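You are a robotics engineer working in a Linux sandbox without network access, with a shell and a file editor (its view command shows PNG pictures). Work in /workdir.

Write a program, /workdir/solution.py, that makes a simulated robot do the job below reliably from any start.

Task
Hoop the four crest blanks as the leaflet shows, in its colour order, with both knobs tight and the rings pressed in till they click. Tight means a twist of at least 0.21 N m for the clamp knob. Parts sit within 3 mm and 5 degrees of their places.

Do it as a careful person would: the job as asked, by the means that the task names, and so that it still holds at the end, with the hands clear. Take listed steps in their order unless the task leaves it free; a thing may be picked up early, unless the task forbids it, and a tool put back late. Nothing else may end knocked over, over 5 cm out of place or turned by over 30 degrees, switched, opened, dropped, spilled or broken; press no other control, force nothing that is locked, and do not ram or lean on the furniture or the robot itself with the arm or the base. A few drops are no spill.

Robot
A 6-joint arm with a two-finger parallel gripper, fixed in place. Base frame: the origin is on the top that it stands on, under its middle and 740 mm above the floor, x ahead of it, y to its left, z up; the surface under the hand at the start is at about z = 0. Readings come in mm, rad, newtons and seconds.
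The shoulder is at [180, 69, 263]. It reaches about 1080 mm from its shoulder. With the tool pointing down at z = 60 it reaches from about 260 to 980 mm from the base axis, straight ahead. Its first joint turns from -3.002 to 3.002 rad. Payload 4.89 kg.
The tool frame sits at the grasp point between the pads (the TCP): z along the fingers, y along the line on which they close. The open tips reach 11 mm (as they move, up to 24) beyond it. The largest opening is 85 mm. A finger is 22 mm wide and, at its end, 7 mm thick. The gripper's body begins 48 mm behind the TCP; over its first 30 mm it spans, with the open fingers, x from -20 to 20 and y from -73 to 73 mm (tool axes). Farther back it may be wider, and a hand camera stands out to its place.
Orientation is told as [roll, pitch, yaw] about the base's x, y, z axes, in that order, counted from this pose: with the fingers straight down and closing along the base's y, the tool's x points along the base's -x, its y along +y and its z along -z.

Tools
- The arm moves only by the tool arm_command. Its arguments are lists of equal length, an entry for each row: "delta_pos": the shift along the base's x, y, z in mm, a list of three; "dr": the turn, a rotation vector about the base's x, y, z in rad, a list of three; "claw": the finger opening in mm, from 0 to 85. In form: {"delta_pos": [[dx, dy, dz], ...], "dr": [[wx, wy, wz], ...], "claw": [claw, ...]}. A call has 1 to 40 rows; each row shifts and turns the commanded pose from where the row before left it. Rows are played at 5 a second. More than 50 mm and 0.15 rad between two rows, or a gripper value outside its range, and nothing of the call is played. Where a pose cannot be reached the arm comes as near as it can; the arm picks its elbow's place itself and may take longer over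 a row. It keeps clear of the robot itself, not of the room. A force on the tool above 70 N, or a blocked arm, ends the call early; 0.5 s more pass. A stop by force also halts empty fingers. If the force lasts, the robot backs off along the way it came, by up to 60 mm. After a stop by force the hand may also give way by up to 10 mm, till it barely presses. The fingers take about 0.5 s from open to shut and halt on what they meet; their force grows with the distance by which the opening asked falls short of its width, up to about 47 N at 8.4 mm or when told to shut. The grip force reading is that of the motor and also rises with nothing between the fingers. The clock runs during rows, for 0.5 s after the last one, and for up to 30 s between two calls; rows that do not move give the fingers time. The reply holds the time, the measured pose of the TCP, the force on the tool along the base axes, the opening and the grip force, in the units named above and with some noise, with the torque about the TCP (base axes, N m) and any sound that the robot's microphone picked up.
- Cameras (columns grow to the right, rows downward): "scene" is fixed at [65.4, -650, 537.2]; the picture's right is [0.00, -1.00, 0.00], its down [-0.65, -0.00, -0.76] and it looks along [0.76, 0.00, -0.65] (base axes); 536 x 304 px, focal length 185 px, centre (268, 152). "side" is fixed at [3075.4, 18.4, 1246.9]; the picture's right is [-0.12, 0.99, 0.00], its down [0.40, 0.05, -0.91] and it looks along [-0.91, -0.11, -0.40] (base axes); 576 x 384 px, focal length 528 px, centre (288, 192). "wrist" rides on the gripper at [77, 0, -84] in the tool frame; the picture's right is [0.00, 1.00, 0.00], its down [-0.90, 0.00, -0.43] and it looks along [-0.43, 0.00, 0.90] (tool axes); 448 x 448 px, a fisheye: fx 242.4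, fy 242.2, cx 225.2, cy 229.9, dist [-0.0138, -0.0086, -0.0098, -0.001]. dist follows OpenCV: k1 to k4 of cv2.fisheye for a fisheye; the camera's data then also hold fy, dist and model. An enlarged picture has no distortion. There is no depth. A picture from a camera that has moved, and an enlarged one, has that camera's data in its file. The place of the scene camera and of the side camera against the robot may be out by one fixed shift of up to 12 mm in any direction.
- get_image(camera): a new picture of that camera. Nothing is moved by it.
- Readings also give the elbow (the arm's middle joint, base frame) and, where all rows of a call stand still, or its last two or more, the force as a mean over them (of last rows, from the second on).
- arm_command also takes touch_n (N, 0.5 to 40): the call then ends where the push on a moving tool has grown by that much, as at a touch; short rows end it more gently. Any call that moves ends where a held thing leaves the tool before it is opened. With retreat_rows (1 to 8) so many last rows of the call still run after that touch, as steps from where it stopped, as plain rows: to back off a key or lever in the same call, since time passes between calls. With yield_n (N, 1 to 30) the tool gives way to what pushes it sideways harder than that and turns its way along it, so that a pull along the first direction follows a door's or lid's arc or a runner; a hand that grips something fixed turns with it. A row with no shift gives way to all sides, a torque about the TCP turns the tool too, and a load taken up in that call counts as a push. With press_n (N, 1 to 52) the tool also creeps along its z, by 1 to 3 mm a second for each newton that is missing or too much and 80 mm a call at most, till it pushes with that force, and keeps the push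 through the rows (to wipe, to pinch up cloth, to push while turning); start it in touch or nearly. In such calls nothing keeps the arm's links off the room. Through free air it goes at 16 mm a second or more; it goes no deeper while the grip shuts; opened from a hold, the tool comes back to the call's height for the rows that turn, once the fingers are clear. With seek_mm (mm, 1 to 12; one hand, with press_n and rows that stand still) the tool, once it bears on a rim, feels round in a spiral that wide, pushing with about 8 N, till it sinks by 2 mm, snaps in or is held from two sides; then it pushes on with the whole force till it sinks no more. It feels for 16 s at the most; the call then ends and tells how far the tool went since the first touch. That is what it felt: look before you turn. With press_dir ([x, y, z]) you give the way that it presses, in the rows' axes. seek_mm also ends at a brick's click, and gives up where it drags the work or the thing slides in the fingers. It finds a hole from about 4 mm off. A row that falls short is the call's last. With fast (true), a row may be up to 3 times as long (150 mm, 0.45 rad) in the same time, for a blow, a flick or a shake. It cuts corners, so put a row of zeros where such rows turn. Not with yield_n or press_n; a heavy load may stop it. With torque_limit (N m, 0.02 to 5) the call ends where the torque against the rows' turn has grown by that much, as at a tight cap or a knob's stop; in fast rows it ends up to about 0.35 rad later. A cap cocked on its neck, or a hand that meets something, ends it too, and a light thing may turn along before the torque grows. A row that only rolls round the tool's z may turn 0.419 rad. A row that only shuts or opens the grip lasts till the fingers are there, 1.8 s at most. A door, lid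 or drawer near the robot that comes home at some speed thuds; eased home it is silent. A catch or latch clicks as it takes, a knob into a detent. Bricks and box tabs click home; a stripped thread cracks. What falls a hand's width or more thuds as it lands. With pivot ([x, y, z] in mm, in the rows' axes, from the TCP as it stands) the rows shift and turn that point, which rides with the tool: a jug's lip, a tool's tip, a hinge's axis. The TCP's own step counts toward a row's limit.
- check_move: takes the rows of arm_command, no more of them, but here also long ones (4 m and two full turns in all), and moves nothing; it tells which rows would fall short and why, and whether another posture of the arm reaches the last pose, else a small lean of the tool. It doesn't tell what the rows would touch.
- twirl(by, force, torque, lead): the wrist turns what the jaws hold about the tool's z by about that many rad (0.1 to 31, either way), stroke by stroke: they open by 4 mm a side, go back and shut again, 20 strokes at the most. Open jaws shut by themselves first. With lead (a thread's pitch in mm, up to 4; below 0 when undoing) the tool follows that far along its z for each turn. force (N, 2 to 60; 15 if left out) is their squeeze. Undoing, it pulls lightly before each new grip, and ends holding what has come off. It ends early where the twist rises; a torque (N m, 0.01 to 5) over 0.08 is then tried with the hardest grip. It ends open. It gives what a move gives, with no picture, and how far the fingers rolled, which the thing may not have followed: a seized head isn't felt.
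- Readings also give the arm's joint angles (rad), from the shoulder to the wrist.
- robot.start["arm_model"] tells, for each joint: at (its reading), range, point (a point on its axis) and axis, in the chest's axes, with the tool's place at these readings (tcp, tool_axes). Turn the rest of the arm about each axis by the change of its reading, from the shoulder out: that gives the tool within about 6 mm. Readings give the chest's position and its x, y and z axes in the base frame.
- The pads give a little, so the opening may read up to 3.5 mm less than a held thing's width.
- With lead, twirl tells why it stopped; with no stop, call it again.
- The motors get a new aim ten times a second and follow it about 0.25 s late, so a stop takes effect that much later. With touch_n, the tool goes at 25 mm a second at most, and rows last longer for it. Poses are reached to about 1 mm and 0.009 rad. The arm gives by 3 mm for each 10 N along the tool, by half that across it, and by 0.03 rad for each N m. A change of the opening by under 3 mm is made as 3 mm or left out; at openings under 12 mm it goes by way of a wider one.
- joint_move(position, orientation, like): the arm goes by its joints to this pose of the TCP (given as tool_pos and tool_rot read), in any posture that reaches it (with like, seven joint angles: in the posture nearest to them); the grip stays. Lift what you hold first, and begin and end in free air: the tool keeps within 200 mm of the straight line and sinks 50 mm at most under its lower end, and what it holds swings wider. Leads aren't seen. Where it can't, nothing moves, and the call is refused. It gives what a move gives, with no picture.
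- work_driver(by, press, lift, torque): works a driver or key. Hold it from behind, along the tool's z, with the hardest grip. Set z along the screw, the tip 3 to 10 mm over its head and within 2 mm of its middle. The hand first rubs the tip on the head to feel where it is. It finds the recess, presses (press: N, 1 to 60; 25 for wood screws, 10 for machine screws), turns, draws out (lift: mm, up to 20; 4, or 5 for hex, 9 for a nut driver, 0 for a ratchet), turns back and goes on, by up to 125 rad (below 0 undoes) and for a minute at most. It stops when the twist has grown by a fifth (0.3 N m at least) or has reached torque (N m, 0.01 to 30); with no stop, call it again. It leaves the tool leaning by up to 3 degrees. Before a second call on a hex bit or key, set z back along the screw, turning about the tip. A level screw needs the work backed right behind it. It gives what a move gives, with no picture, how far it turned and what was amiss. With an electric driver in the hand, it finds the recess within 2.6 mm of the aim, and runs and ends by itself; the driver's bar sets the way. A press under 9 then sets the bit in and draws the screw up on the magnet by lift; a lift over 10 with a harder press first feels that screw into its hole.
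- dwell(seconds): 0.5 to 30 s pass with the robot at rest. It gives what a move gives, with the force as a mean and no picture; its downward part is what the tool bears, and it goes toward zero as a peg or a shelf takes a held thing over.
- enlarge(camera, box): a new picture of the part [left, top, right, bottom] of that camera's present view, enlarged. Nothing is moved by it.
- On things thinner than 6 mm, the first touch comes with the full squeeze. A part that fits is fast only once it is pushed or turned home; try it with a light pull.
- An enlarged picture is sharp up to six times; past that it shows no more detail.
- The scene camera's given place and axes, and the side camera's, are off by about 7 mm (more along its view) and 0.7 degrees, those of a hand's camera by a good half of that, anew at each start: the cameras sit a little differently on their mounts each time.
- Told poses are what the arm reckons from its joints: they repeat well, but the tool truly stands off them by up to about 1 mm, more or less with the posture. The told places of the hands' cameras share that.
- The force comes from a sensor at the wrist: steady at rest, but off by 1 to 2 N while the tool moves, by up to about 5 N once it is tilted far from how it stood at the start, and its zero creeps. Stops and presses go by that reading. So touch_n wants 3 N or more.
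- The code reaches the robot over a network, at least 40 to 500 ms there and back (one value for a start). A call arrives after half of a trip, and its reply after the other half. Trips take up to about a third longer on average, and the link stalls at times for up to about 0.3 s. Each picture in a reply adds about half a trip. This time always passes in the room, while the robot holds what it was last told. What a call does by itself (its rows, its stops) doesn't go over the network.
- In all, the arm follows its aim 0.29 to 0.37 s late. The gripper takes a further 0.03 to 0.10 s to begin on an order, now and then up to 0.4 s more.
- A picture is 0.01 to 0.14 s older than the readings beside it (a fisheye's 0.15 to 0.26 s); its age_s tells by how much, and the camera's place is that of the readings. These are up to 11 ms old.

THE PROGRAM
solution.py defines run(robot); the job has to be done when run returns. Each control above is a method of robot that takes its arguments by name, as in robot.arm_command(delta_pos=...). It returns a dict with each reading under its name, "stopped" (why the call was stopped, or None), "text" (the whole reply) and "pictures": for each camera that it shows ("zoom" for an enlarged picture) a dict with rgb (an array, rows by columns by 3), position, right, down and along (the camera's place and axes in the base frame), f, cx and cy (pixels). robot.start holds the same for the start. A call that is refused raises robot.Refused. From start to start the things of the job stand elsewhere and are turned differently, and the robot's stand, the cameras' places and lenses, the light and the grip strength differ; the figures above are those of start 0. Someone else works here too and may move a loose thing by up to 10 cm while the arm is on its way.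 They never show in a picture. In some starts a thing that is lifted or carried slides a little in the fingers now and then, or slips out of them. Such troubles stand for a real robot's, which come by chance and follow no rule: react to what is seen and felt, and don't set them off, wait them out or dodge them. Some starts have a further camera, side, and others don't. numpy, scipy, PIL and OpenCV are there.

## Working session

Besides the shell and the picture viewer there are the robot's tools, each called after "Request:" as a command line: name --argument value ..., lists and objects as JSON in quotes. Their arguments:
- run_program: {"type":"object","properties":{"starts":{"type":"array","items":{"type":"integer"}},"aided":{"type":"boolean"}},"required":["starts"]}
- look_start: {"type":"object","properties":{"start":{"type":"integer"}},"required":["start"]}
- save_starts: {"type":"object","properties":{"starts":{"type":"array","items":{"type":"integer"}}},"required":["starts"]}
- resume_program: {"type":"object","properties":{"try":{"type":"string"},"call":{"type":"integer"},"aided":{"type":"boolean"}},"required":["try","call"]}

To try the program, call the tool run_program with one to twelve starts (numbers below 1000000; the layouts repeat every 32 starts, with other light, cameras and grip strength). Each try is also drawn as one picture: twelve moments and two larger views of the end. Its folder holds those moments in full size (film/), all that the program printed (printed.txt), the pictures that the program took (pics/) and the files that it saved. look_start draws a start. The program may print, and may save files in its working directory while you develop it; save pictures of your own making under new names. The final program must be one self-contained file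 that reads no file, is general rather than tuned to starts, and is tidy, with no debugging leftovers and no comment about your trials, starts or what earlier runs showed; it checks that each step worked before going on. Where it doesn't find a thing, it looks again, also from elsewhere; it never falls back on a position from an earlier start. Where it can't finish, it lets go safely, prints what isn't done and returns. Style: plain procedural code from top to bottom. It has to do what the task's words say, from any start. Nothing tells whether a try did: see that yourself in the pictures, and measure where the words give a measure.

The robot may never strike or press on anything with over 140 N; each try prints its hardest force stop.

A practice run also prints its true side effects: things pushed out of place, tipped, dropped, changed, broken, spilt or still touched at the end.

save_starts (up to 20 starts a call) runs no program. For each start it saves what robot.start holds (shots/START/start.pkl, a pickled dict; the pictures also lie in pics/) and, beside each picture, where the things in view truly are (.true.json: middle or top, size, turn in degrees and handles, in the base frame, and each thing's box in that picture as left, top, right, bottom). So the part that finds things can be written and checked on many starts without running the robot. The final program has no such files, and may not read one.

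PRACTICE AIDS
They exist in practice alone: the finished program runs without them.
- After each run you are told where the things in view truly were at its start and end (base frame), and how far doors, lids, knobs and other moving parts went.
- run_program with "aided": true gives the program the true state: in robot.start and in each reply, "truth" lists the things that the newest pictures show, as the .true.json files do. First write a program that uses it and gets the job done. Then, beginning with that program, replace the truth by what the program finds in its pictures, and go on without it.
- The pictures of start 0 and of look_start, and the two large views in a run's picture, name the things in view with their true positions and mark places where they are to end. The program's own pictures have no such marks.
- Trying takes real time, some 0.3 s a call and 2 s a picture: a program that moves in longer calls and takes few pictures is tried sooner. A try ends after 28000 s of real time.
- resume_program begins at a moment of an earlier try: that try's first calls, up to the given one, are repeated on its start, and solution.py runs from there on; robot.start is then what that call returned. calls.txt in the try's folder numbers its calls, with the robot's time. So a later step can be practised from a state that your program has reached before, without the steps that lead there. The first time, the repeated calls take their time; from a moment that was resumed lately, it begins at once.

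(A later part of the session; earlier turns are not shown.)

View /workdir/v/scenes.png

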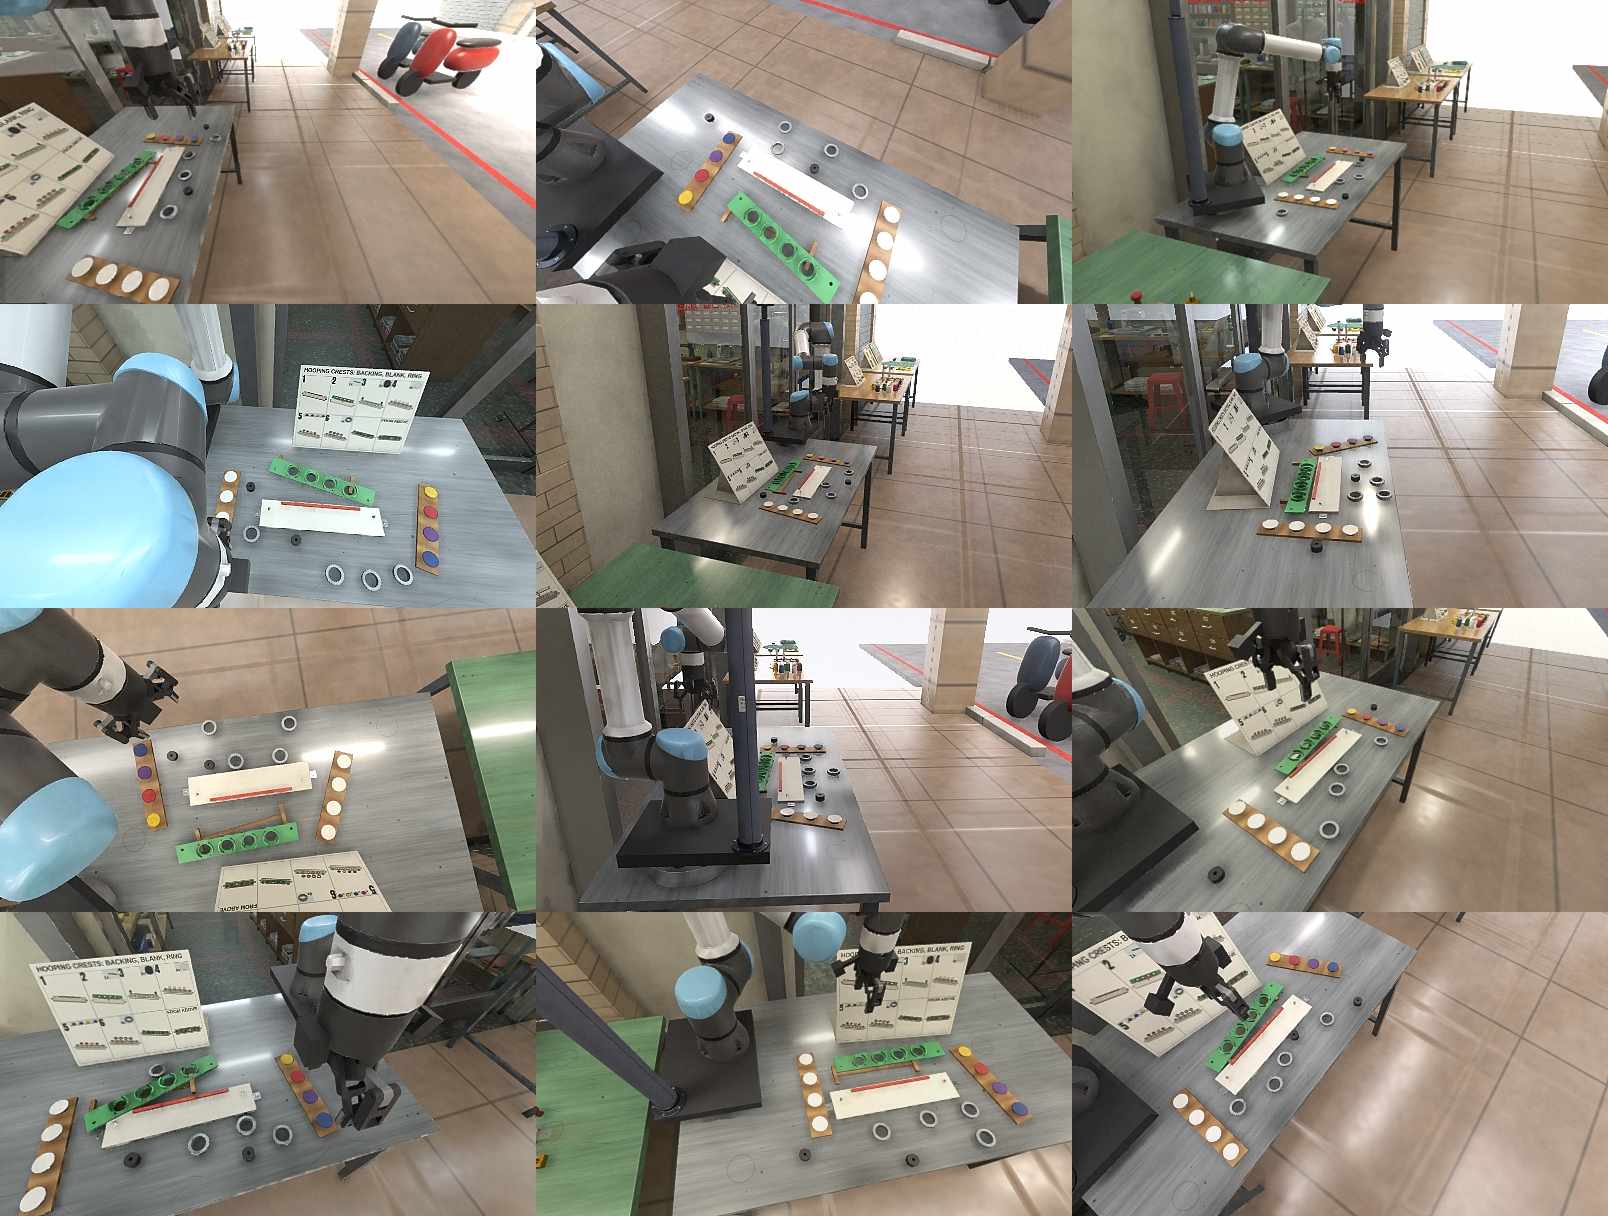

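View /workdir/v/wrists.png

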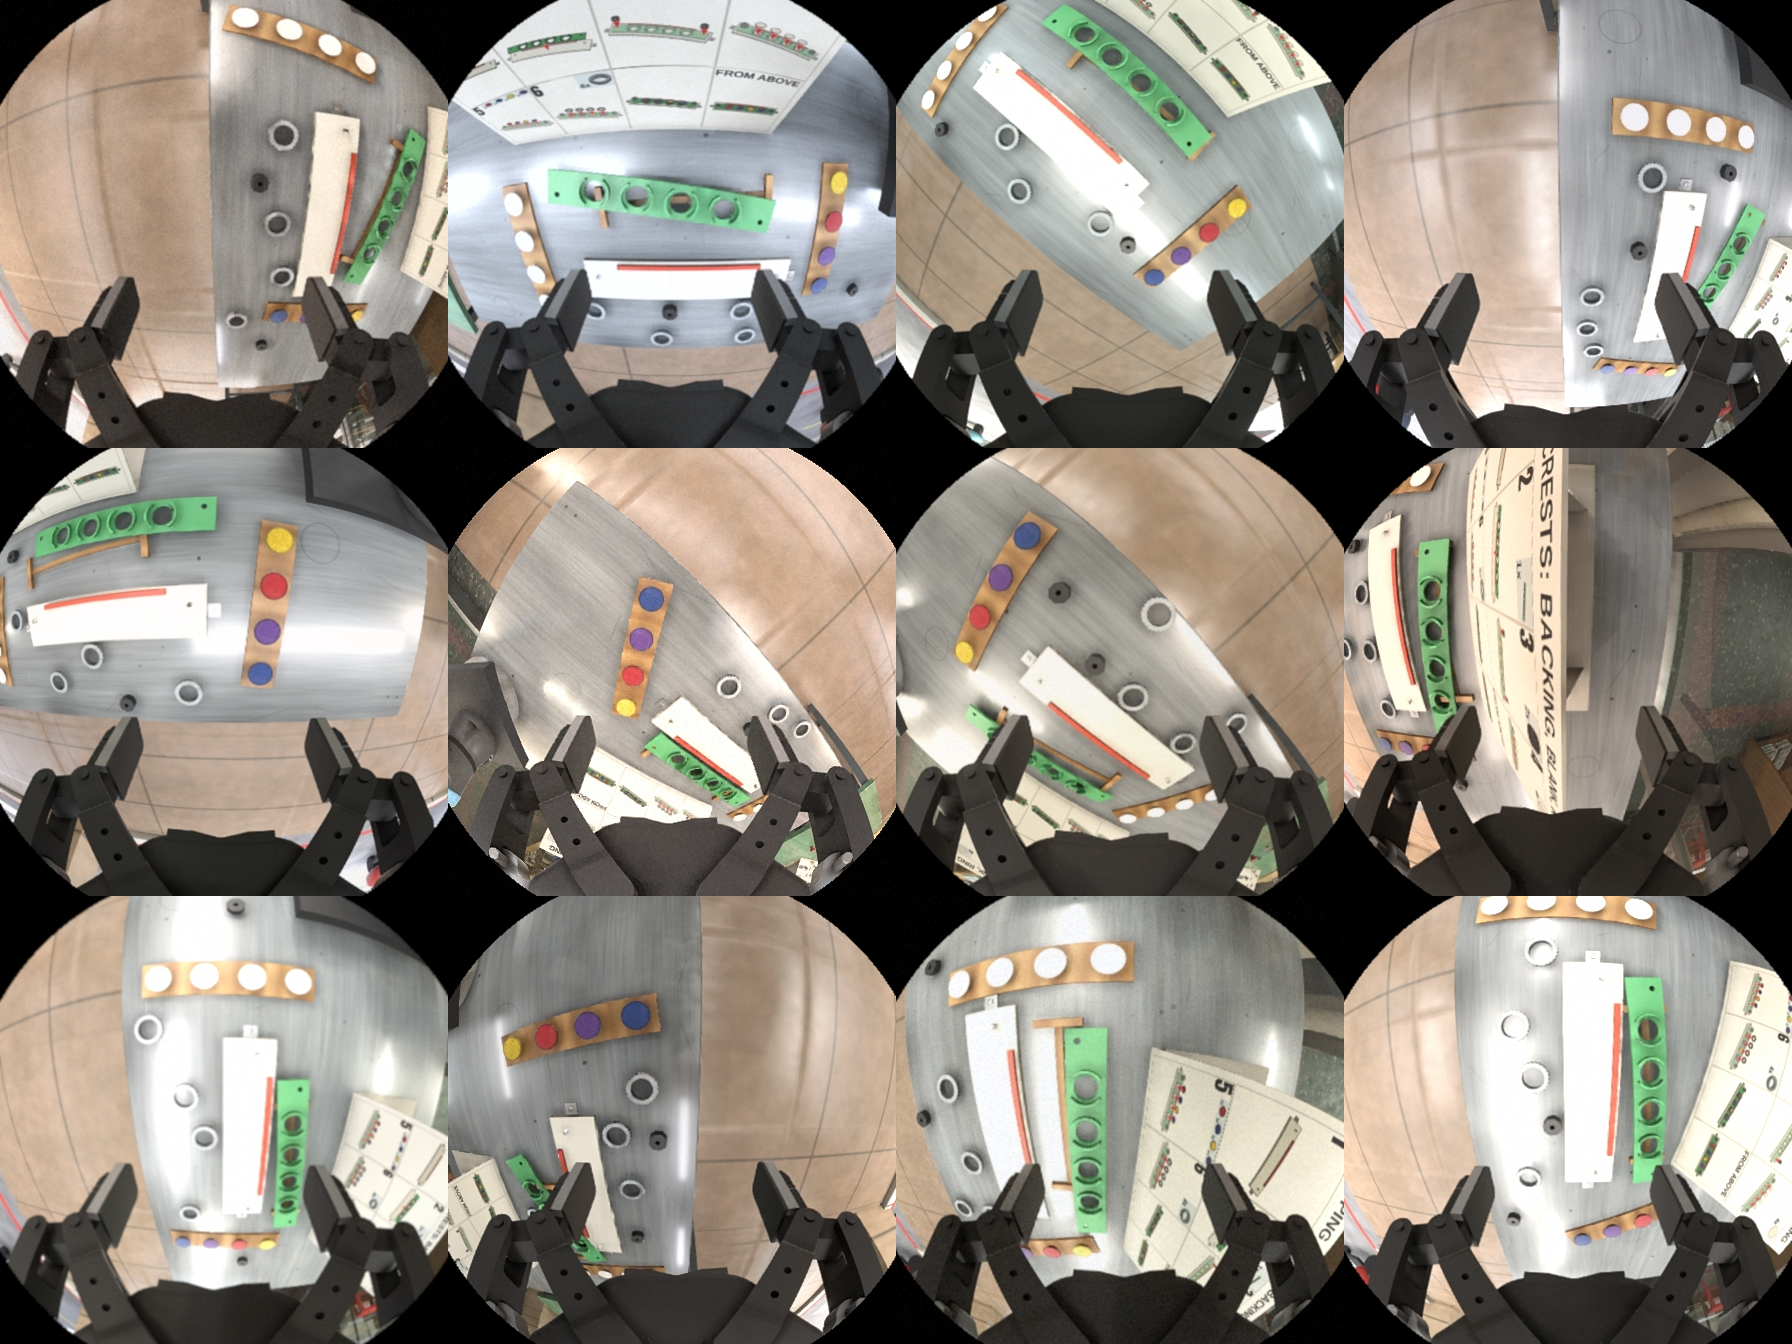

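```bash
cd /workdir; cat > solution.py <<'E'
import numpy as np, pickle
from PIL import Image
def run(robot):
    print(robot.start['text'])
    r = robot.enlarge(camera='scene', box=[285,55,435,155])
    print(r['text']); print({k:(v if k!='rgb' else v.shape) for k,v in r['pictures']['zoom'].items()})
    r = robot.enlarge(camera='scene', box=[295,70,365,115])
    r = robot.enlarge(camera='scene', box=[360,70,430,115])
    r = robot.enlarge(camera='scene', box=[290,105,360,150])
    r = robot.enlarge(camera='scene', box=[350,105,420,150])
    r = robot.enlarge(camera='scene', box=[250,140,400,245])
    r = robot.enlarge(camera='wrist', box=[250,140,400,290])
    print(r['text']); print({k:(v if k!='rgb' else v.shape) for k,v in r['pictures']['zoom'].items()})
    r = robot.arm_command(delta_pos=[[0,0,10]],dr=[[0,0,0]],claw=[85])
    print(r)
E
```

```text
(no output)
```

Request:
run_program --starts '[3]' --aided true

```text
start 3: the program ran to its end; ended at 4 s after 8 calls; force stops 0; side effects: none; picture: runs/002_start3/film.png
truly, at the start (base frame, mm): crest frame middle [556.0, -147.0, 19.0], turned 164.0 degrees; backing disc middle [236.0, -383.0, 20.0], turned 0.0 degrees; crest blank middle [904.0, -233.0, 21.0], turned -18.0 degrees; backing disc middle [236.0, -308.0, 20.0], turned 0.0 degrees; crest blank middle [857.0, -375.0, 21.0], turned -18.0 degrees; backing disc middle [236.0, -233.0, 20.0], turned 0.0 degrees; crest blank middle [928.0, -162.0, 21.0], turned -18.0 degrees; backing disc middle [237.0, -158.0, 20.0], turned 0.0 degrees; crest blank middle [881.0, -304.0, 21.0], turned -18.0 degrees; clamp knob middle [312.0, -189.0, 11.0], turned 24.0 degrees; clamp knob middle [471.0, -354.0, 11.0], turned -12.0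 degrees; hoop ring middle [681.0, -441.0, 7.0], turned 154.0 degrees; hoop ring middle [333.0, -345.0, 7.0], turned -47.0 degrees; hoop ring middle [580.0, -436.0, 7.0], turned 3.0 degrees; hoop ring middle [772.0, -420.0, 7.0], turned 11.0 degrees; backing board middle [236.0, -271.0, 10.0], turned 0.0 degrees
truly, at the end (base frame, mm): crest frame middle [556.0, -147.0, 19.0], turned 164.0 degrees; backing disc middle [236.0, -383.0, 20.0], turned 0.0 degrees; crest blank middle [904.0, -233.0, 21.0], turned -18.0 degrees; backing disc middle [236.0, -308.0, 20.0], turned 0.0 degrees; crest blank middle [857.0, -375.0, 21.0], turned -18.0 degrees; backing disc middle [236.0, -233.0, 20.0], turned 0.0 degrees; crest blank middle [928.0, -162.0, 21.0], turned -18.0 degrees; backing disc middle [237.0, -158.0, 20.0], turned 0.0 degrees; crest blank middle [881.0, -304.0, 21.0], turned -18.0 degrees; clamp knob middle [312.0, -189.0, 11.0], turned 24.0 degrees; clamp knob middle [471.0, -354.0, 11.0], turned -12.0 degrees; hoop ring middle [681.0, -441.0, 7.0], turned 154.0 degrees; hoop ring middle [333.0, -345.0, 7.0], turned -47.0 degrees; hoop ring middle [580.0, -436.0, 7.0], turned 3.0 degrees; hoop ring middle [772.0, -420.0, 7.0], turned 11.0 degrees; backing board middle [236.0, -271.0, 10.0], turned 0.0 degrees
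inger_force': 0.1, 'joint angles': [-1.326, 0.138, 0.0, 1.735, 1.873, 1.571, -1.326], 'elbow': [81.1, -55.0, 684.1], "joints allow a turn about the tool's z of": [4.363, -1.745], 'chest position': [0.0, -0.2, 262.8], 'chest axes': [[1.0, 0.0, 0.0], [0.0, 1.0, 0.0], [0.0, 0.0, 1.0]], 'truth': [{'name': 'crest frame', 'centre': [556.0, -147.0, 19.0], 'size': [372.0, 58.0, 15.0], 'yaw': 164.0, 'tilt': 14, 'foot_top_z': [0.0, 37.0]}, {'name': 'backing disc', 'centre': [236.0, -383.0, 20.0], 'size': [44.0, 44.0, 2.0], 'yaw': 0.0, 'tilt': 0, 'foot_top_z': [19.0, 21.0]}, {'name': 'crest blank', 'centre': [904.0, -233.0, 21.0], 'size': [44.0, 44.0, 3.0], 'yaw': -18.0, 'tilt': 0, 'foot_top_z': [19.0, 22.0]}, {'name': 'backing disc', 'centre': [236.0, -308.0, 20.0], 'size': [44.0, 44.0, 2.0], 'yaw': 0.0, 'tilt': 0, 'foot_top_z': [19.0, 21.0]}, {'name': 'crest blank', 'centre': [857.0, -375.0, 21.0], 'size': [44.0, 44.0, 3.0], 'yaw': -18.0, 'tilt': 0, 'foot_top_z': [19.0, 22.0]}, {'name': 'backing disc', 'centre': [236.0, -233.0, 20.0], 'size': [44.0, 44.0, 2.0], 'yaw': 0.0, 'tilt': 0, 'foot_top_z': [19.0, 21.0]}, {'name': 'crest blank', 'centre': [928.0, -162.0, 21.0], 'size': [44.0, 44.0, 3.0], 'yaw': -18.0, 'tilt': 0, 'foot_top_z': [19.0, 22.0]}, {'name': 'backing disc', 'centre': [237.0, -158.0, 20.0], 'size': [44.0, 44.0, 2.0], 'yaw': 0.0, 'tilt': 0, 'foot_top_z': [19.0, 21.0]}, {'name': 'crest blank', 'centre': [881.0, -304.0, 21.0], 'size': [44.0, 44.0, 3.0], 'yaw': -18.0, 'tilt': 0, 'foot_top_z': [19.0, 22.0]}, {'name': 'clamp knob', 'centre': [312.0, -189.0, 11.0], 'size': [32.0, 32.0, 22.0], 'yaw': 24.0, 'tilt': 0, 'foot_top_z': [0.0, 22.0]}, {'name': 'clamp knob', 'centre': [471.0, -354.0, 11.0], 'size': [32.0, 32.0, 22.0], 'yaw': -12.0, 'tilt': 0, 'foot_top_z': [0.0, 22.0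]}, {'name': 'hoop ring', 'centre': [681.0, -441.0, 7.0], 'size': [52.0, 52.0, 15.0], 'yaw': 154.0, 'tilt': 0, 'foot_top_z': [0.0, 15.0]}, {'name': 'hoop ring', 'centre': [333.0, -345.0, 7.0], 'size': [52.0, 52.0, 15.0], 'yaw': -47.0, 'tilt': 0, 'foot_top_z': [0.0, 15.0]}, {'name': 'hoop ring', 'centre': [580.0, -436.0, 7.0], 'size': [52.0, 52.0, 15.0], 'yaw': 3.0, 'tilt': 0, 'foot_top_z': [0.0, 15.0]}, {'name': 'hoop ring', 'centre': [772.0, -420.0, 7.0], 'size': [52.0, 52.0, 15.0], 'yaw': 11.0, 'tilt': 0, 'foot_top_z': [0.0, 15.0]}, {'name': 'backing board', 'centre': [236.0, -271.0, 10.0], 'size': [60.0, 290.0, 19.0], 'yaw': 0.0, 'tilt': 0, 'foot_top_z': [0.0, 19.0]}], 'pictures': {}}
```

```bash
cd /workdir; ls -R runs | head -40; cut -c1-400 runs/002_start3/printed.txt; cat runs/002_start3/calls.txt
```

```text
runs:
002_start3

runs/002_start3:
calls.txt
film
film.png
pics
printed.txt
solution.py

runs/002_start3/film:
00_0s.png
01_0s.png
02_0s.png
03_0s.png
04_0s.png
05_0s.png
06_4s.png
07_4s.png
08_4s.png
09_4s.png
10_4s.png
11_4s.png

runs/002_start3/pics:
000_scene.json
000_scene.png
000_side.json
000_side.png
000_wrist.json
000_wrist.png
001_zoom.json
001_zoom.png
002_zoom.json
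002_zoom.png
003_zoom.json
003_zoom.png
004_zoom.json
004_zoom.png
t: 0.0
tool_pos: [319.0, -484.7, 315.7]
tool_rot: [0.0, 0.0, 0.0]
ft_force: [0.0, 0.0, 0.0]
ft_torque: [0.0, 0.0, 0.0]
width: 85.1
finger_force: 0.1
joint angles: [-1.326, 0.145, 0.0, 1.752, 1.899, 1.571, -1.326]
elbow: [82.1, -58.1, 684.1]
chest position: [0.0, -0.2, 262.8]
chest axes: [[1.0, 0.0, 0.0], [0.0, 1.0, 0.0], [0.0, 0.0, 1.0]]
3.04 times; it has an f, cx and cy of its own
{'position': array([ 399.1, -488.9,  693.4]), 'right': array([0.9965, 0.0839, 0.    ]), 'down': array([ 0.0702, -0.8334, -0.5483]), 'along': array([-0.046 ,  0.5463, -0.8363]), 'f': 646.6, 'cx': -11.7, 'cy': 294.9, 'age_s': 0.05, 'rgb': (304, 536, 3)}
2.15 times; it has an f, cx and cy of its own
{'position': array([ 241.9, -483.8,  399.5]), 'right': array([1.e-04, 1.e+00, 2.e-04]), 'down': array([ 9.037e-01, -2.000e-04,  4.280e-01]), 'along': array([ 4.280e-01,  1.000e-04, -9.037e-01]), 'f': 521.6, 'cx': -53.8, 'cy': 270.2, 'age_s': 0.194, 'rgb': (448, 448, 3)}
{'stopped': None, 'text': "t: 3.8\ntool_pos: [319.0, -484.8, 325.8]\ntool_rot: [-0.002, 0.0, 0.0]\nft_force: [-0.5, 0.2, -0.4]\nft_torque: [-0.02, -0.09, 0.0]\nwidth: 85.1\nfinger_force: 0.1\njoint angles: [-1.326, 0.138, 0.0, 1.735, 1.873, 1.571, -1.326]\nelbow: [81.1, -55.0, 684.1]\njoints allow a turn about the tool's z of: [4.363, -1.745]\nchest position: [0.0, -0.2, 262.8]\nchest axes: [[1.0,
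1 0.1 s enlarge
2 0.5 s enlarge
3 0.9 s enlarge
4 1.3 s enlarge
5 1.8 s enlarge
6 2.1 s enlarge
7 2.6 s enlarge
8 3.8 s arm_command
```

```bash
cd /workdir; ls runs/002_start3/pics; python3 -c "
import cv2,numpy as np
ims=[cv2.imread(f'runs/002_start3/pics/00{i}_zoom.png') for i in range(1,7)]
g=np.vstack([np.hstack(ims[r*2:r*2+2]) for r in range(3)])
cv2.imwrite('v/a.png',cv2.resize(g,None,fx=1.4,fy=1.4,interpolation=cv2.INTER_CUBIC))"
```

```text
000_scene.json
000_scene.png
000_side.json
000_side.png
000_wrist.json
000_wrist.png
001_zoom.json
001_zoom.png
002_zoom.json
002_zoom.png
003_zoom.json
003_zoom.png
004_zoom.json
004_zoom.png
005_zoom.json
005_zoom.png
006_zoom.json
006_zoom.png
007_zoom.json
007_zoom.png
```

View /workdir/v/a.png

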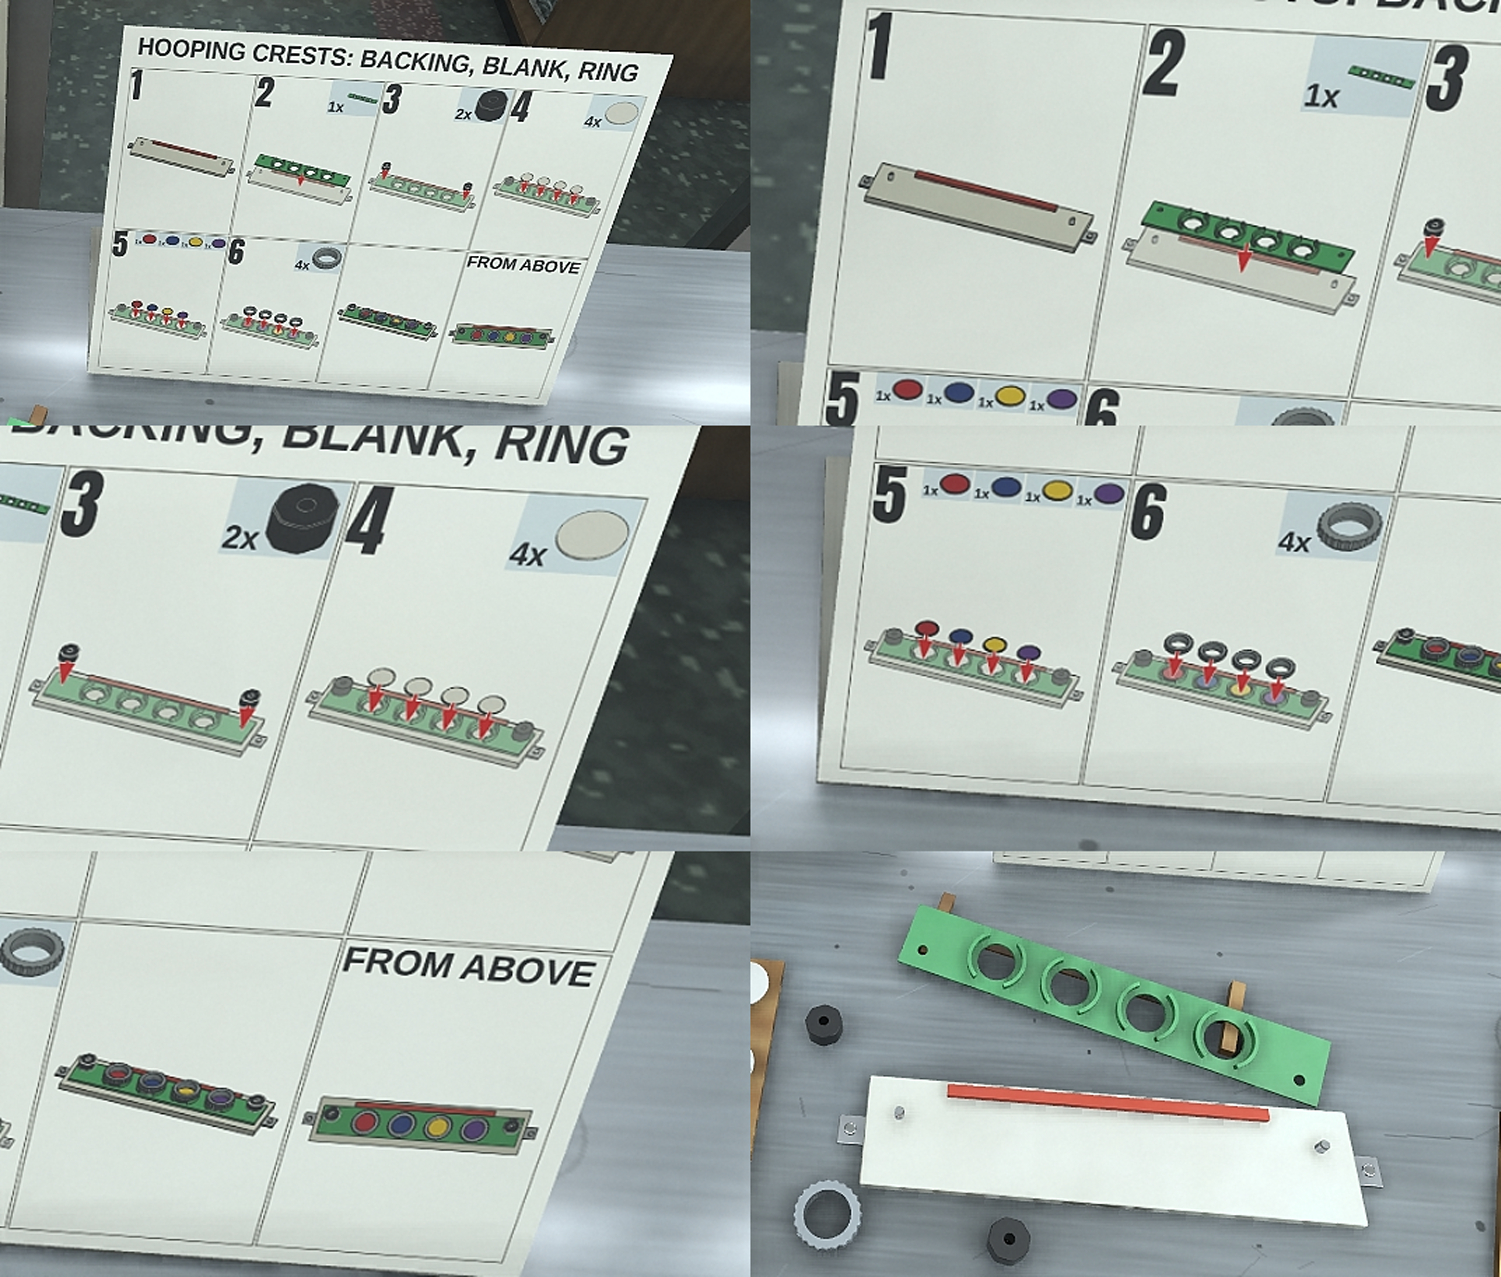

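```bash
cd /workdir; python3 - <<'E'
import json,pickle
for i in range(16):
    s=pickle.load(open(f'/workdir/shots/{i}/start.pkl','rb'))
    th={}
    for c in s['pictures']:
        for t in json.load(open(f'/workdir/shots/{i}/pics/000_{c}.true.json'))['things']:
            th[(t['name'],tuple(t['centre']))]=t
    w=s['pictures']['wrist']
    print(i,[(t['name'],t['tilt'],t['foot_top_z']) for t in th.values() if t['name']=='crest frame' or t['tilt']], w['f'],w['cx'],w['cy'],w['dist'],(w['position']-s['tool_pos']).round(1),w['along'], s['arm_model']['point'][0],s['chest position'])
E
cat > lib.py <<'E'
import numpy as np, cv2, pickle
from scipy.spatial.transform import Rotation as Rot
R0=np.diag([-1.,1,-1])
def toolR(r): return Rot.from_euler('xyz',r['tool_rot']).as_matrix()@R0
def down(yaw,pitch=0.,roll=0.): return Rot.from_euler('xyz',[roll,pitch,yaw]).as_matrix()@R0
S={}
def goto(robot,p,yaw,pitch=0.,claw=None,step=45,**kw):
    r=S['r']
    if claw is not None: S['claw']=claw
    p0=np.array(r['tool_pos']);Ra=toolR(r);Rb=down(yaw,pitch)
    d=np.array(p,float)-p0; w=Rot.from_matrix(Rb@Ra.T).as_rotvec()
    n=int(max(1,np.ceil(np.linalg.norm(d)/step),np.ceil(np.linalg.norm(w)/.14)))
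    S['r']=robot.arm_command(delta_pos=[(d/n).tolist()]*n,dr=[(w/n).tolist()]*n,claw=[S['claw']]*n,**kw)
    return S['r']
def proj(pic,P):
    P=np.atleast_2d(P)-pic['position']
    c=np.stack([P@pic['right'],P@pic['down'],P@pic['along']],1)
    if 'dist' in pic:
        rr=np.hypot(c[:,0],c[:,1])+1e-9; th=np.arctan2(rr,c[:,2]); k=pic['dist']
        td=th*(1+k[0]*th**2+k[1]*th**4+k[2]*th**6+k[3]*th**8)
        return np.stack([pic['cx']+pic['f']*td*c[:,0]/rr,pic['cy']+pic['fy']*td*c[:,1]/rr],1)
    return np.stack([pic['cx']+pic['f']*c[:,0]/c[:,2],pic['cy']+pic['f']*c[:,1]/c[:,2]],1)
def zoom(robot,P,half):
    if 'w' not in S or S['wr'] is not S['r']:
        S['w']=robot.get_image(camera='wrist')['pictures']['wrist']; S['wr']=S['r']
    u=proj(S['w'],P)[0]
    b=[int(u[0]-half),int(u[1]-half),int(u[0]+half),int(u[1]+half)]
    r=robot.enlarge(camera='wrist',box=b)
    z=r['pictures']['zoom']
    print('zoom',b,r['text'],{k:v for k,v in z.items() if k!='rgb'})
    return z
E
cat > ex1.py <<'E'
def run(robot):
    S['r']=robot.start;S['claw']=85
    T=robot.start['truth']
    goto(robot,[510,-330,250],np.pi/2)
    print(S['r']['text'])
    goto(robot,[510,-280,100],np.pi/2)
    print(S['r']['text'])
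    zoom(robot,[510,-179,20],80)
    goto(robot,[400,-280,70],np.pi/2)
    zoom(robot,[350,-200,20],70)
    zoom(robot,[350,-280,20],70)
    goto(robot,[404,-396,70],np.pi/2)
    zoom(robot,[404,-396,7],45)
    goto(robot,[404,-470,30],np.pi/2,pitch=0)
    zoom(robot,[404,-396,7],45)
    goto(robot,[404,-470,80],np.pi/2,pitch=0)
    goto(robot,[571,-400,60],np.pi/2)
    zoom(robot,[571,-340,11],40)
    goto(robot,[760,-300,70],0.4)
    zoom(robot,[841,-214,20],70)
    goto(robot,[700,-280,60],0.4)
    zoom(robot,[841,-214,20],60)
E
cat lib.py ex1.py > solution.py
```

```text
0 [('crest frame', 0, [12.0, 27.0])] 242.4 225.2 229.9 [-0.0138 -0.0086 -0.0098 -0.001 ] [-77.    0.8  83.9] [ 0.4309 -0.0028 -0.9024] [60.0, 0.0, 0.0] [0.1, -0.0, 262.9]
1 [('crest frame', 0, [12.0, 27.0])] 242.4 225.2 229.9 [-0.0138 -0.0086 -0.0098 -0.001 ] [-76.9  -0.3  83.9] [ 0.4308 -0.0012 -0.9025] [60.0, 0.0, 0.0] [-0.1, 0.0, 263.0]
2 [('crest frame', 0, [12.0, 27.0])] 242.4 225.2 229.9 [-0.0138 -0.0086 -0.0098 -0.001 ] [-76.8   1.1  83.8] [ 0.4325 -0.0026 -0.9017] [60.0, 0.0, 0.0] [-0.1, -0.0, 263.0]
3 [('crest frame', 14, [0.0, 37.0])] 242.4 225.2 229.9 [-0.0138 -0.0086 -0.0098 -0.001 ] [-77.1   0.9  83.8] [ 4.280e-01  1.000e-04 -9.037e-01] [60.0, 0.0, 0.0] [0.0, -0.2, 262.8]
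4 [('crest frame', 3, [0.0, 33.0])] 242.4 225.2 229.9 [-0.0138 -0.0086 -0.0098 -0.001 ] [-76.2  -0.3  84.4] [ 0.4289  0.0013 -0.9034] [60.0, 0.0, 0.0] [-0.1, 0.0, 263.1]
5 [('crest frame', 0, [12.0, 27.0])] 242.4 225.2 229.9 [-0.0138 -0.0086 -0.0098 -0.001 ] [-76.8   0.6  83.9] [ 4.304e-01 -2.000e-04 -9.026e-01] [60.0, 0.0, 0.0] [-0.1, -0.1, 263.1]
6 [('crest frame', 13, [0.0, 37.0])] 242.4 225.2 229.9 [-0.0138 -0.0086 -0.0098 -0.001 ] [-76.3   0.9  83.8] [ 4.322e-01 -7.000e-04 -9.018e-01] [60.0, 0.0, 0.0] [0.2, 0.0, 263.2]
7 [('crest frame', 0, [12.0, 27.0])] 242.4 225.2 229.9 [-0.0138 -0.0086 -0.0098 -0.001 ] [-76.8   0.8  83.9] [ 4.294e-01  3.000e-04 -9.031e-01] [60.0, 0.0, 0.0] [-0.1, -0.1, 263.1]
8 [('crest frame', 0, [12.0, 27.0])] 242.4 225.2 229.9 [-0.0138 -0.0086 -0.0098 -0.001 ] [-76.4   0.5  83.9] [ 4.293e-01  1.000e-04 -9.031e-01] [60.0, 0.0, 0.0] [0.1, 0.0, 263.1]
9 [('crest frame', 0, [12.0, 27.0])] 242.4 225.2 229.9 [-0.0138 -0.0086 -0.0098 -0.001 ] [-77.    0.7  83.8] [ 0.4314  0.002  -0.9021] [60.0, 0.0, 0.0] [0.1, 0.1, 263.1]
10 [('crest frame', 3, [0.0, 32.0])] 242.4 225.2 229.9 [-0.0138 -0.0086 -0.0098 -0.001 ] [-76.2   0.2  84. ] [ 4.309e-01 -9.000e-04 -9.024e-01] [60.0, 0.0, 0.0] [0.2, 0.1, 262.9]
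11 [('crest frame', 0, [12.0, 27.0])] 242.4 225.2 229.9 [-0.0138 -0.0086 -0.0098 -0.001 ] [-76.9  -0.6  84.2] [ 0.4282  0.0012 -0.9037] [60.0, 0.0, 0.0] [0.1, -0.1, 263.1]
12 [('crest frame', 0, [12.0, 27.0])] 242.4 225.2 229.9 [-0.0138 -0.0086 -0.0098 -0.001 ] [-76.6  -0.2  83.9] [ 4.330e-01 -9.000e-04 -9.014e-01] [60.0, 0.0, 0.0] [0.1, 0.0, 262.9]
13 [('crest frame', 2, [4.0, 31.0])] 242.4 225.2 229.9 [-0.0138 -0.0086 -0.0098 -0.001 ] [-76.5   0.2  84.4] [ 0.4315 -0.0023 -0.9021] [60.0, 0.0, 0.0] [-0.1, 0.0, 263.1]
14 [('crest frame', 0, [12.0, 27.0])] 242.4 225.2 229.9 [-0.0138 -0.0086 -0.0098 -0.001 ] [-76.4   0.6  84.1] [ 4.315e-01 -5.000e-04 -9.021e-01] [60.0, 0.0, 0.0] [-0.2, -0.0, 262.9]
15 [('crest frame', 0, [12.0, 27.0])] 242.4 225.2 229.9 [-0.0138 -0.0086 -0.0098 -0.001 ] [-76.3  -0.3  83.9] [ 4.310e-01 -2.000e-04 -9.024e-01] [60.0, 0.0, 0.0] [0.2, -0.1, 263.2]
```

Request:
run_program --starts '[11]' --aided true

```text
start 11: the program ran to its end; ended at 19 s after 24 calls; force stops 0; side effects: none; picture: runs/003_start11/film.png
truly, at the start (base frame, mm): crest frame middle [510.0, -179.0, 20.0], turned 7.0 degrees; backing disc middle [183.0, -427.0, 20.0], turned -4.0 degrees; crest blank middle [811.0, -145.0, 21.0], turned 24.0 degrees; backing disc middle [188.0, -352.0, 20.0], turned -4.0 degrees; crest blank middle [871.0, -283.0, 21.0], turned 24.0 degrees; backing disc middle [193.0, -277.0, 20.0], turned -4.0 degrees; crest blank middle [781.0, -77.0, 21.0], turned 24.0 degrees; backing disc middle [198.0, -202.0, 20.0], turned -4.0 degrees; crest blank middle [841.0, -214.0, 21.0], turned 24.0 degrees; clamp knob middle [571.0, -340.0, 11.0], turned 99.0 degrees; clamp knob middle [807.0, -440.0, 11.0], turned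 -164.0 degrees; hoop ring middle [285.0, -352.0, 7.0], turned -176.0 degrees; hoop ring middle [404.0, -396.0, 7.0], turned -93.0 degrees; hoop ring middle [488.0, -369.0, 7.0], turned 43.0 degrees; hoop ring middle [687.0, -392.0, 7.0], turned -74.0 degrees; frame rest middle [510.0, -179.0, 6.0], turned 7.0 degrees
truly, at the end (base frame, mm): crest frame middle [510.0, -179.0, 20.0], turned 7.0 degrees; backing disc middle [183.0, -427.0, 20.0], turned -4.0 degrees; crest blank middle [811.0, -145.0, 21.0], turned 24.0 degrees; backing disc middle [188.0, -352.0, 20.0], turned -4.0 degrees; crest blank middle [871.0, -283.0, 21.0], turned 24.0 degrees; backing disc middle [193.0, -277.0, 20.0], turned -4.0 degrees; crest blank middle [781.0, -77.0, 21.0], turned 24.0 degrees; backing disc middle [198.0, -202.0, 20.0], turned -4.0 degrees; crest blank middle [841.0, -214.0, 21.0], turned 24.0 degrees; clamp knob middle [571.0, -340.0, 11.0], turned 99.0 degrees; clamp knob middle [807.0, -440.0, 11.0], turned -164.0 degrees; hoop ring middle [285.0, -352.0, 7.0], turned -176.0 degrees; hoop ring middle [404.0, -396.0, 7.0], turned -93.0 degrees; hoop ring middle [488.0, -369.0, 7.0], turned 43.0 degrees; hoop ring middle [687.0, -392.0, 7.0], turned -74.0 degrees; blank board middle [826.0, -180.0, 10.0], turned 24.0 degrees
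1.0, 0.0], [0.0, 0.0, 1.0]]
zoom [144, 242, 304, 402] 2.11 times; it has an f, cx and cy of its own {'position': array([ 509.4, -357.1,  184.3]), 'right': array([-1.0e+00, -4.0e-04, -2.1e-03]), 'down': array([-0.0013,  0.9037,  0.4283]), 'along': array([ 0.0017,  0.4283, -0.9036]), 'f': 511.0, 'cx': 227.5, 'cy': -25.6, 'age_s': 0.199}
zoom [214, 259, 354, 399] 2.11 times; it has an f, cx and cy of its own {'position': array([ 399.9, -357.1,  154.3]), 'right': array([-1.0e+00, -3.0e-04, -2.5e-03]), 'down': array([-0.0014,  0.9036,  0.4285]), 'along': array([ 0.0021,  0.4285, -0.9036]), 'f': 511.4, 'cx': 44.2, 'cy': -62.1, 'age_s': 0.208}
zoom [231, 178, 371, 318] 2.60 times; it has an f, cx and cy of its own {'position': array([ 399.9, -357.1,  154.2]), 'right': array([-1.0e+00, -3.0e-04, -2.4e-03]), 'down': array([-0.0013,  0.9035,  0.4286]), 'along': array([ 0.002 ,  0.4286, -0.9035]), 'f': 629.3, 'cx': -15.2, 'cy': 162.9, 'age_s': 0.185}
zoom [179, 195, 269, 285] 4.83 times; it has an f, cx and cy of its own {'position': array([ 404.9, -474. ,  154. ]), 'right': array([-1.0e+00, -6.0e-04,  9.7e-03]), 'down': array([0.0036, 0.9028, 0.4301]), 'along': array([-0.0091,  0.4302, -0.9027]), 'f': 1169.6, 'cx': 229.9, 'cy': 172.4, 'age_s': 0.203}
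zoom [179, 308, 269, 398] 3.52 times; it has an f, cx and cy of its own {'position': array([ 403.2, -547.2,  113.9]), 'right': array([-1.    ,  0.    , -0.0015]), 'down': array([-6.000e-04,  9.029e-01,  4.300e-01]), 'along': array([ 0.0013,  0.43  , -0.9029]), 'f': 853.2, 'cx': 229.2, 'cy': -285.5, 'age_s': 0.202}
zoom [184, 276, 264, 356] 4.73 times; it has an f, cx and cy of its own {'position': array([ 571.2, -476.7,  143.8]), 'right': array([-1.0e+00,  8.0e-04,  3.9e-03]), 'down': array([0.0024, 0.9039, 0.4277]), 'along': array([-0.0032,  0.4277, -0.9039]), 'f': 1146.5, 'cx': 230.4, 'cy': -221.4, 'age_s': 0.182}
zoom [206, 278, 346, 418] 1.90 times; it has an f, cx and cy of its own {'position': array([ 689.9, -330.3,  154.5]), 'right': array([-0.3943,  0.919 ,  0.0017]), 'down': array([0.8311, 0.3558, 0.4273]), 'along': array([ 0.3921,  0.1699, -0.9041]), 'f': 461.0, 'cx': 74.0, 'cy': -93.2, 'age_s': 0.179}
zoom [170, 322, 290, 442] 2.03 times; it has an f, cx and cy of its own {'position': array([ 629.7, -310.7,  144.4]), 'right': array([-3.945e-01,  9.189e-01, -4.000e-04]), 'down': array([0.8295, 0.3563, 0.4302]), 'along': array([ 0.3954,  0.1694, -0.9027]), 'f': 492.5, 'cx': 208.0, 'cy': -197.5, 'age_s': 0.184}
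```

```bash
cd /workdir; cat > mont.py <<'E'
import sys,cv2,numpy as np,glob
def mont(fs,out,cols=4,scale=1.0):
    ims=[cv2.imread(f) if isinstance(f,str) else f for f in fs]
    h=max(i.shape[0] for i in ims);w=max(i.shape[1] for i in ims)
    o=[]
    for f,i in zip(fs,ims):
        c=np.zeros((h,w,3),np.uint8);c[:i.shape[0],:i.shape[1]]=i
        if isinstance(f,str): cv2.putText(c,f.split('/')[-1][:-4],(3,14),0,.5,(0,255,255),1)
        o.append(c)
    while len(o)%cols: o.append(np.zeros((h,w,3),np.uint8))
    g=np.vstack([np.hstack(o[r:r+cols]) for r in range(0,len(o),cols)])
    if scale!=1: g=cv2.resize(g,None,fx=scale,fy=scale,interpolation=cv2.INTER_AREA if scale<1 else cv2.INTER_CUBIC)
    cv2.imwrite(out,g)
if __name__=='__main__':
    mont(sys.argv[3:],'v/a.png',int(sys.argv[1]),float(sys.argv[2]))
E
python3 mont.py 4 1 runs/003_start11/pics/*zoom.png; head -30 runs/003_start11/printed.txt | cut -c1-150 | head -14
```

```text
t: 3.1
tool_pos: [510.0, -330.5, 250.4]
tool_rot: [0.0, -0.005, 1.571]
ft_force: [-0.6, 0.4, 0.0]
ft_torque: [-0.04, -0.09, 0.01]
width: 85.1
finger_force: 0.1
joint angles: [-0.876, 0.229, 0.0, 1.831, 2.056, 1.569, -2.447]
elbow: [127.1, -69.9, 677.0]
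joints allow a turn about the tool's z of: [5.411, -0.524]
chest position: [0.1, -0.1, 263.1]
chest axes: [[1.0, 0.0, 0.0], [0.0, 1.0, 0.0], [0.0, 0.0, 1.0]]
t: 4.7
tool_pos: [509.2, -279.8, 100.1]
```

View /workdir/v/a.png

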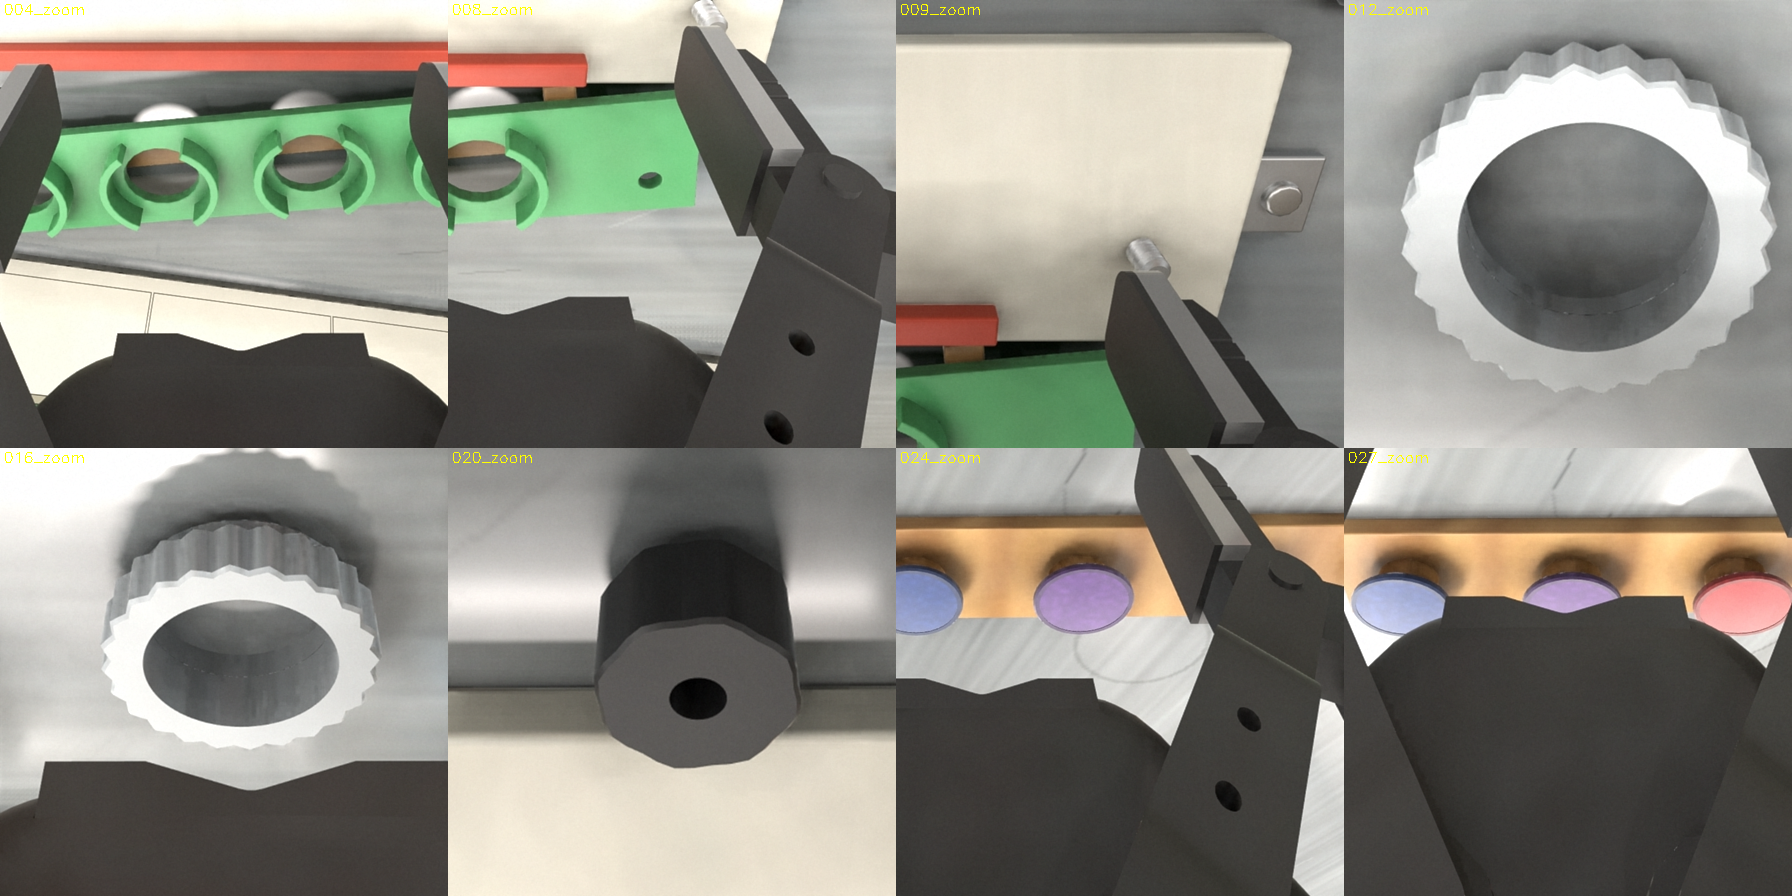

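```bash
cd /workdir; cat >> lib.py <<'E'
LOG=open('log.txt','w')
def log(*a): print(*a,file=LOG,flush=True)
def short(r): return ' '.join(f"{k}={r[k]}" for k in ('t','tool_pos','tool_rot','ft_force','ft_torque','width','finger_force','stopped'))+' | '+' '.join(l for l in r['text'].split('\n') if l.split(':')[0] not in ('t','tool_pos','tool_rot','ft_force','ft_torque','width','finger_force','joint angles','elbow','chest position','chest axes',"joints allow a turn about the tool's z of"))
CAM=np.array([77.,0,-84]); CR=np.array([[0,1,0],[-.9035,0,-.4286],[-.4286,0,.9035]])
def nominal(r):
    R=toolR(r); A=CR@R.T
    return dict(position=np.array(r['tool_pos'])+R@CAM,right=A[0],down=A[1],along=A[2],f=242.4,fy=242.2,cx=225.2,cy=229.9,dist=np.array([-0.0138,-0.0086,-0.0098,-0.001]))
def zoom(robot,P,half,tag=''):
    u=proj(nominal(S['r']),P)[0]
    b=[max(0,int(u[0]-half)),max(0,int(u[1]-half)),min(447,int(u[0]+half)),min(447,int(u[1]+half))]
    r=robot.enlarge(camera='wrist',box=b)
    z=r['pictures']['zoom']
    log('zoom',tag,b,r['text'],z['f'])
    return z
def camover(robot,P,h,yaw,back=0):
    u=np.array([np.cos(yaw),np.sin(yaw),0])
    goto(robot,np.array([P[0],P[1],h-84.])+u*(77-back),yaw)
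    S['r']=robot.dwell(seconds=0.5)
E
cat > ex2.py <<'E'
def run(robot):
    S['r']=robot.start;S['claw']=85
    B=np.array([826,-180,22.])
    for yaw,h,back in [(0,200,20),(1.0,200,20),(2.0,200,20),(1,200,20),(0,200,20),(-1.2,200,20),(-2.4,200,20),(-1.2,300,60),(0,300,60),(0,160,70)]:
        camover(robot,B,h,yaw,back); log(short(S['r']))
        zoom(robot,B,85*180/h,'cal')
    goto(robot,[600,-280,150],0)
    for x,y in [(360,-198),(440,-188),(510,-179),(660,-161)]:
        camover(robot,[x,y],170,0.1,10); zoom(robot,[x,y,20],70,'frame')
    for x,y in [(660,-245),(510,-255),(350,-250)]:
        camover(robot,[x,y],170,0,10); zoom(robot,[x,y,20],80,'plate')
    camover(robot,[350,-250],130,0,90); zoom(robot,[350,-250,20],40,'stud')
    camover(robot,[510,-250],450,0,10); zoom(robot,[510,-230,20],125,'all')
    goto(robot,[510,-280,80],0)
    for w in (85,60,52,44,32,0):
        goto(robot,[510,-290,50],0,claw=w)
        goto(robot,[510,-290,50],0,claw=w)
        log(short(S['r']))
        goto(robot,[510,-290,10],0,step=5,touch_n=4)
        log('touch',w,short(S['r']))
        S['r']=robot.dwell(seconds=0.5)
        log('   after',short(S['r']))
        S['r']=robot.arm_command(delta_pos=[[0,0,0]]*2,dr=[[0,0,0]]*2,claw=[w]*2)
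        log('   zero',short(S['r']))
    goto(robot,[510,-290,80],0,claw=85)
    for d in ([0,0,0],[.3,0,0],[.3,0,0],[.3,0,0],[-.3,0,0],[-.3,0,0],[0,.5,0],[0,.5,0],[0,-.5,0],[0,0,-.5],[0,0,-.5]):
        S['r']=robot.arm_command(delta_pos=[d],dr=[[0,0,0]],claw=[85]); log(d,short(S['r']))
    for d in (.002,.002,.002,.002,-.002,-.002,-.002,-.002):
        S['r']=robot.arm_command(delta_pos=[[0,0,0]],dr=[[0,0,d]],claw=[85]); log(d,short(S['r']))
E
cat lib.py ex2.py > solution.py
```

```text
(no output)
```

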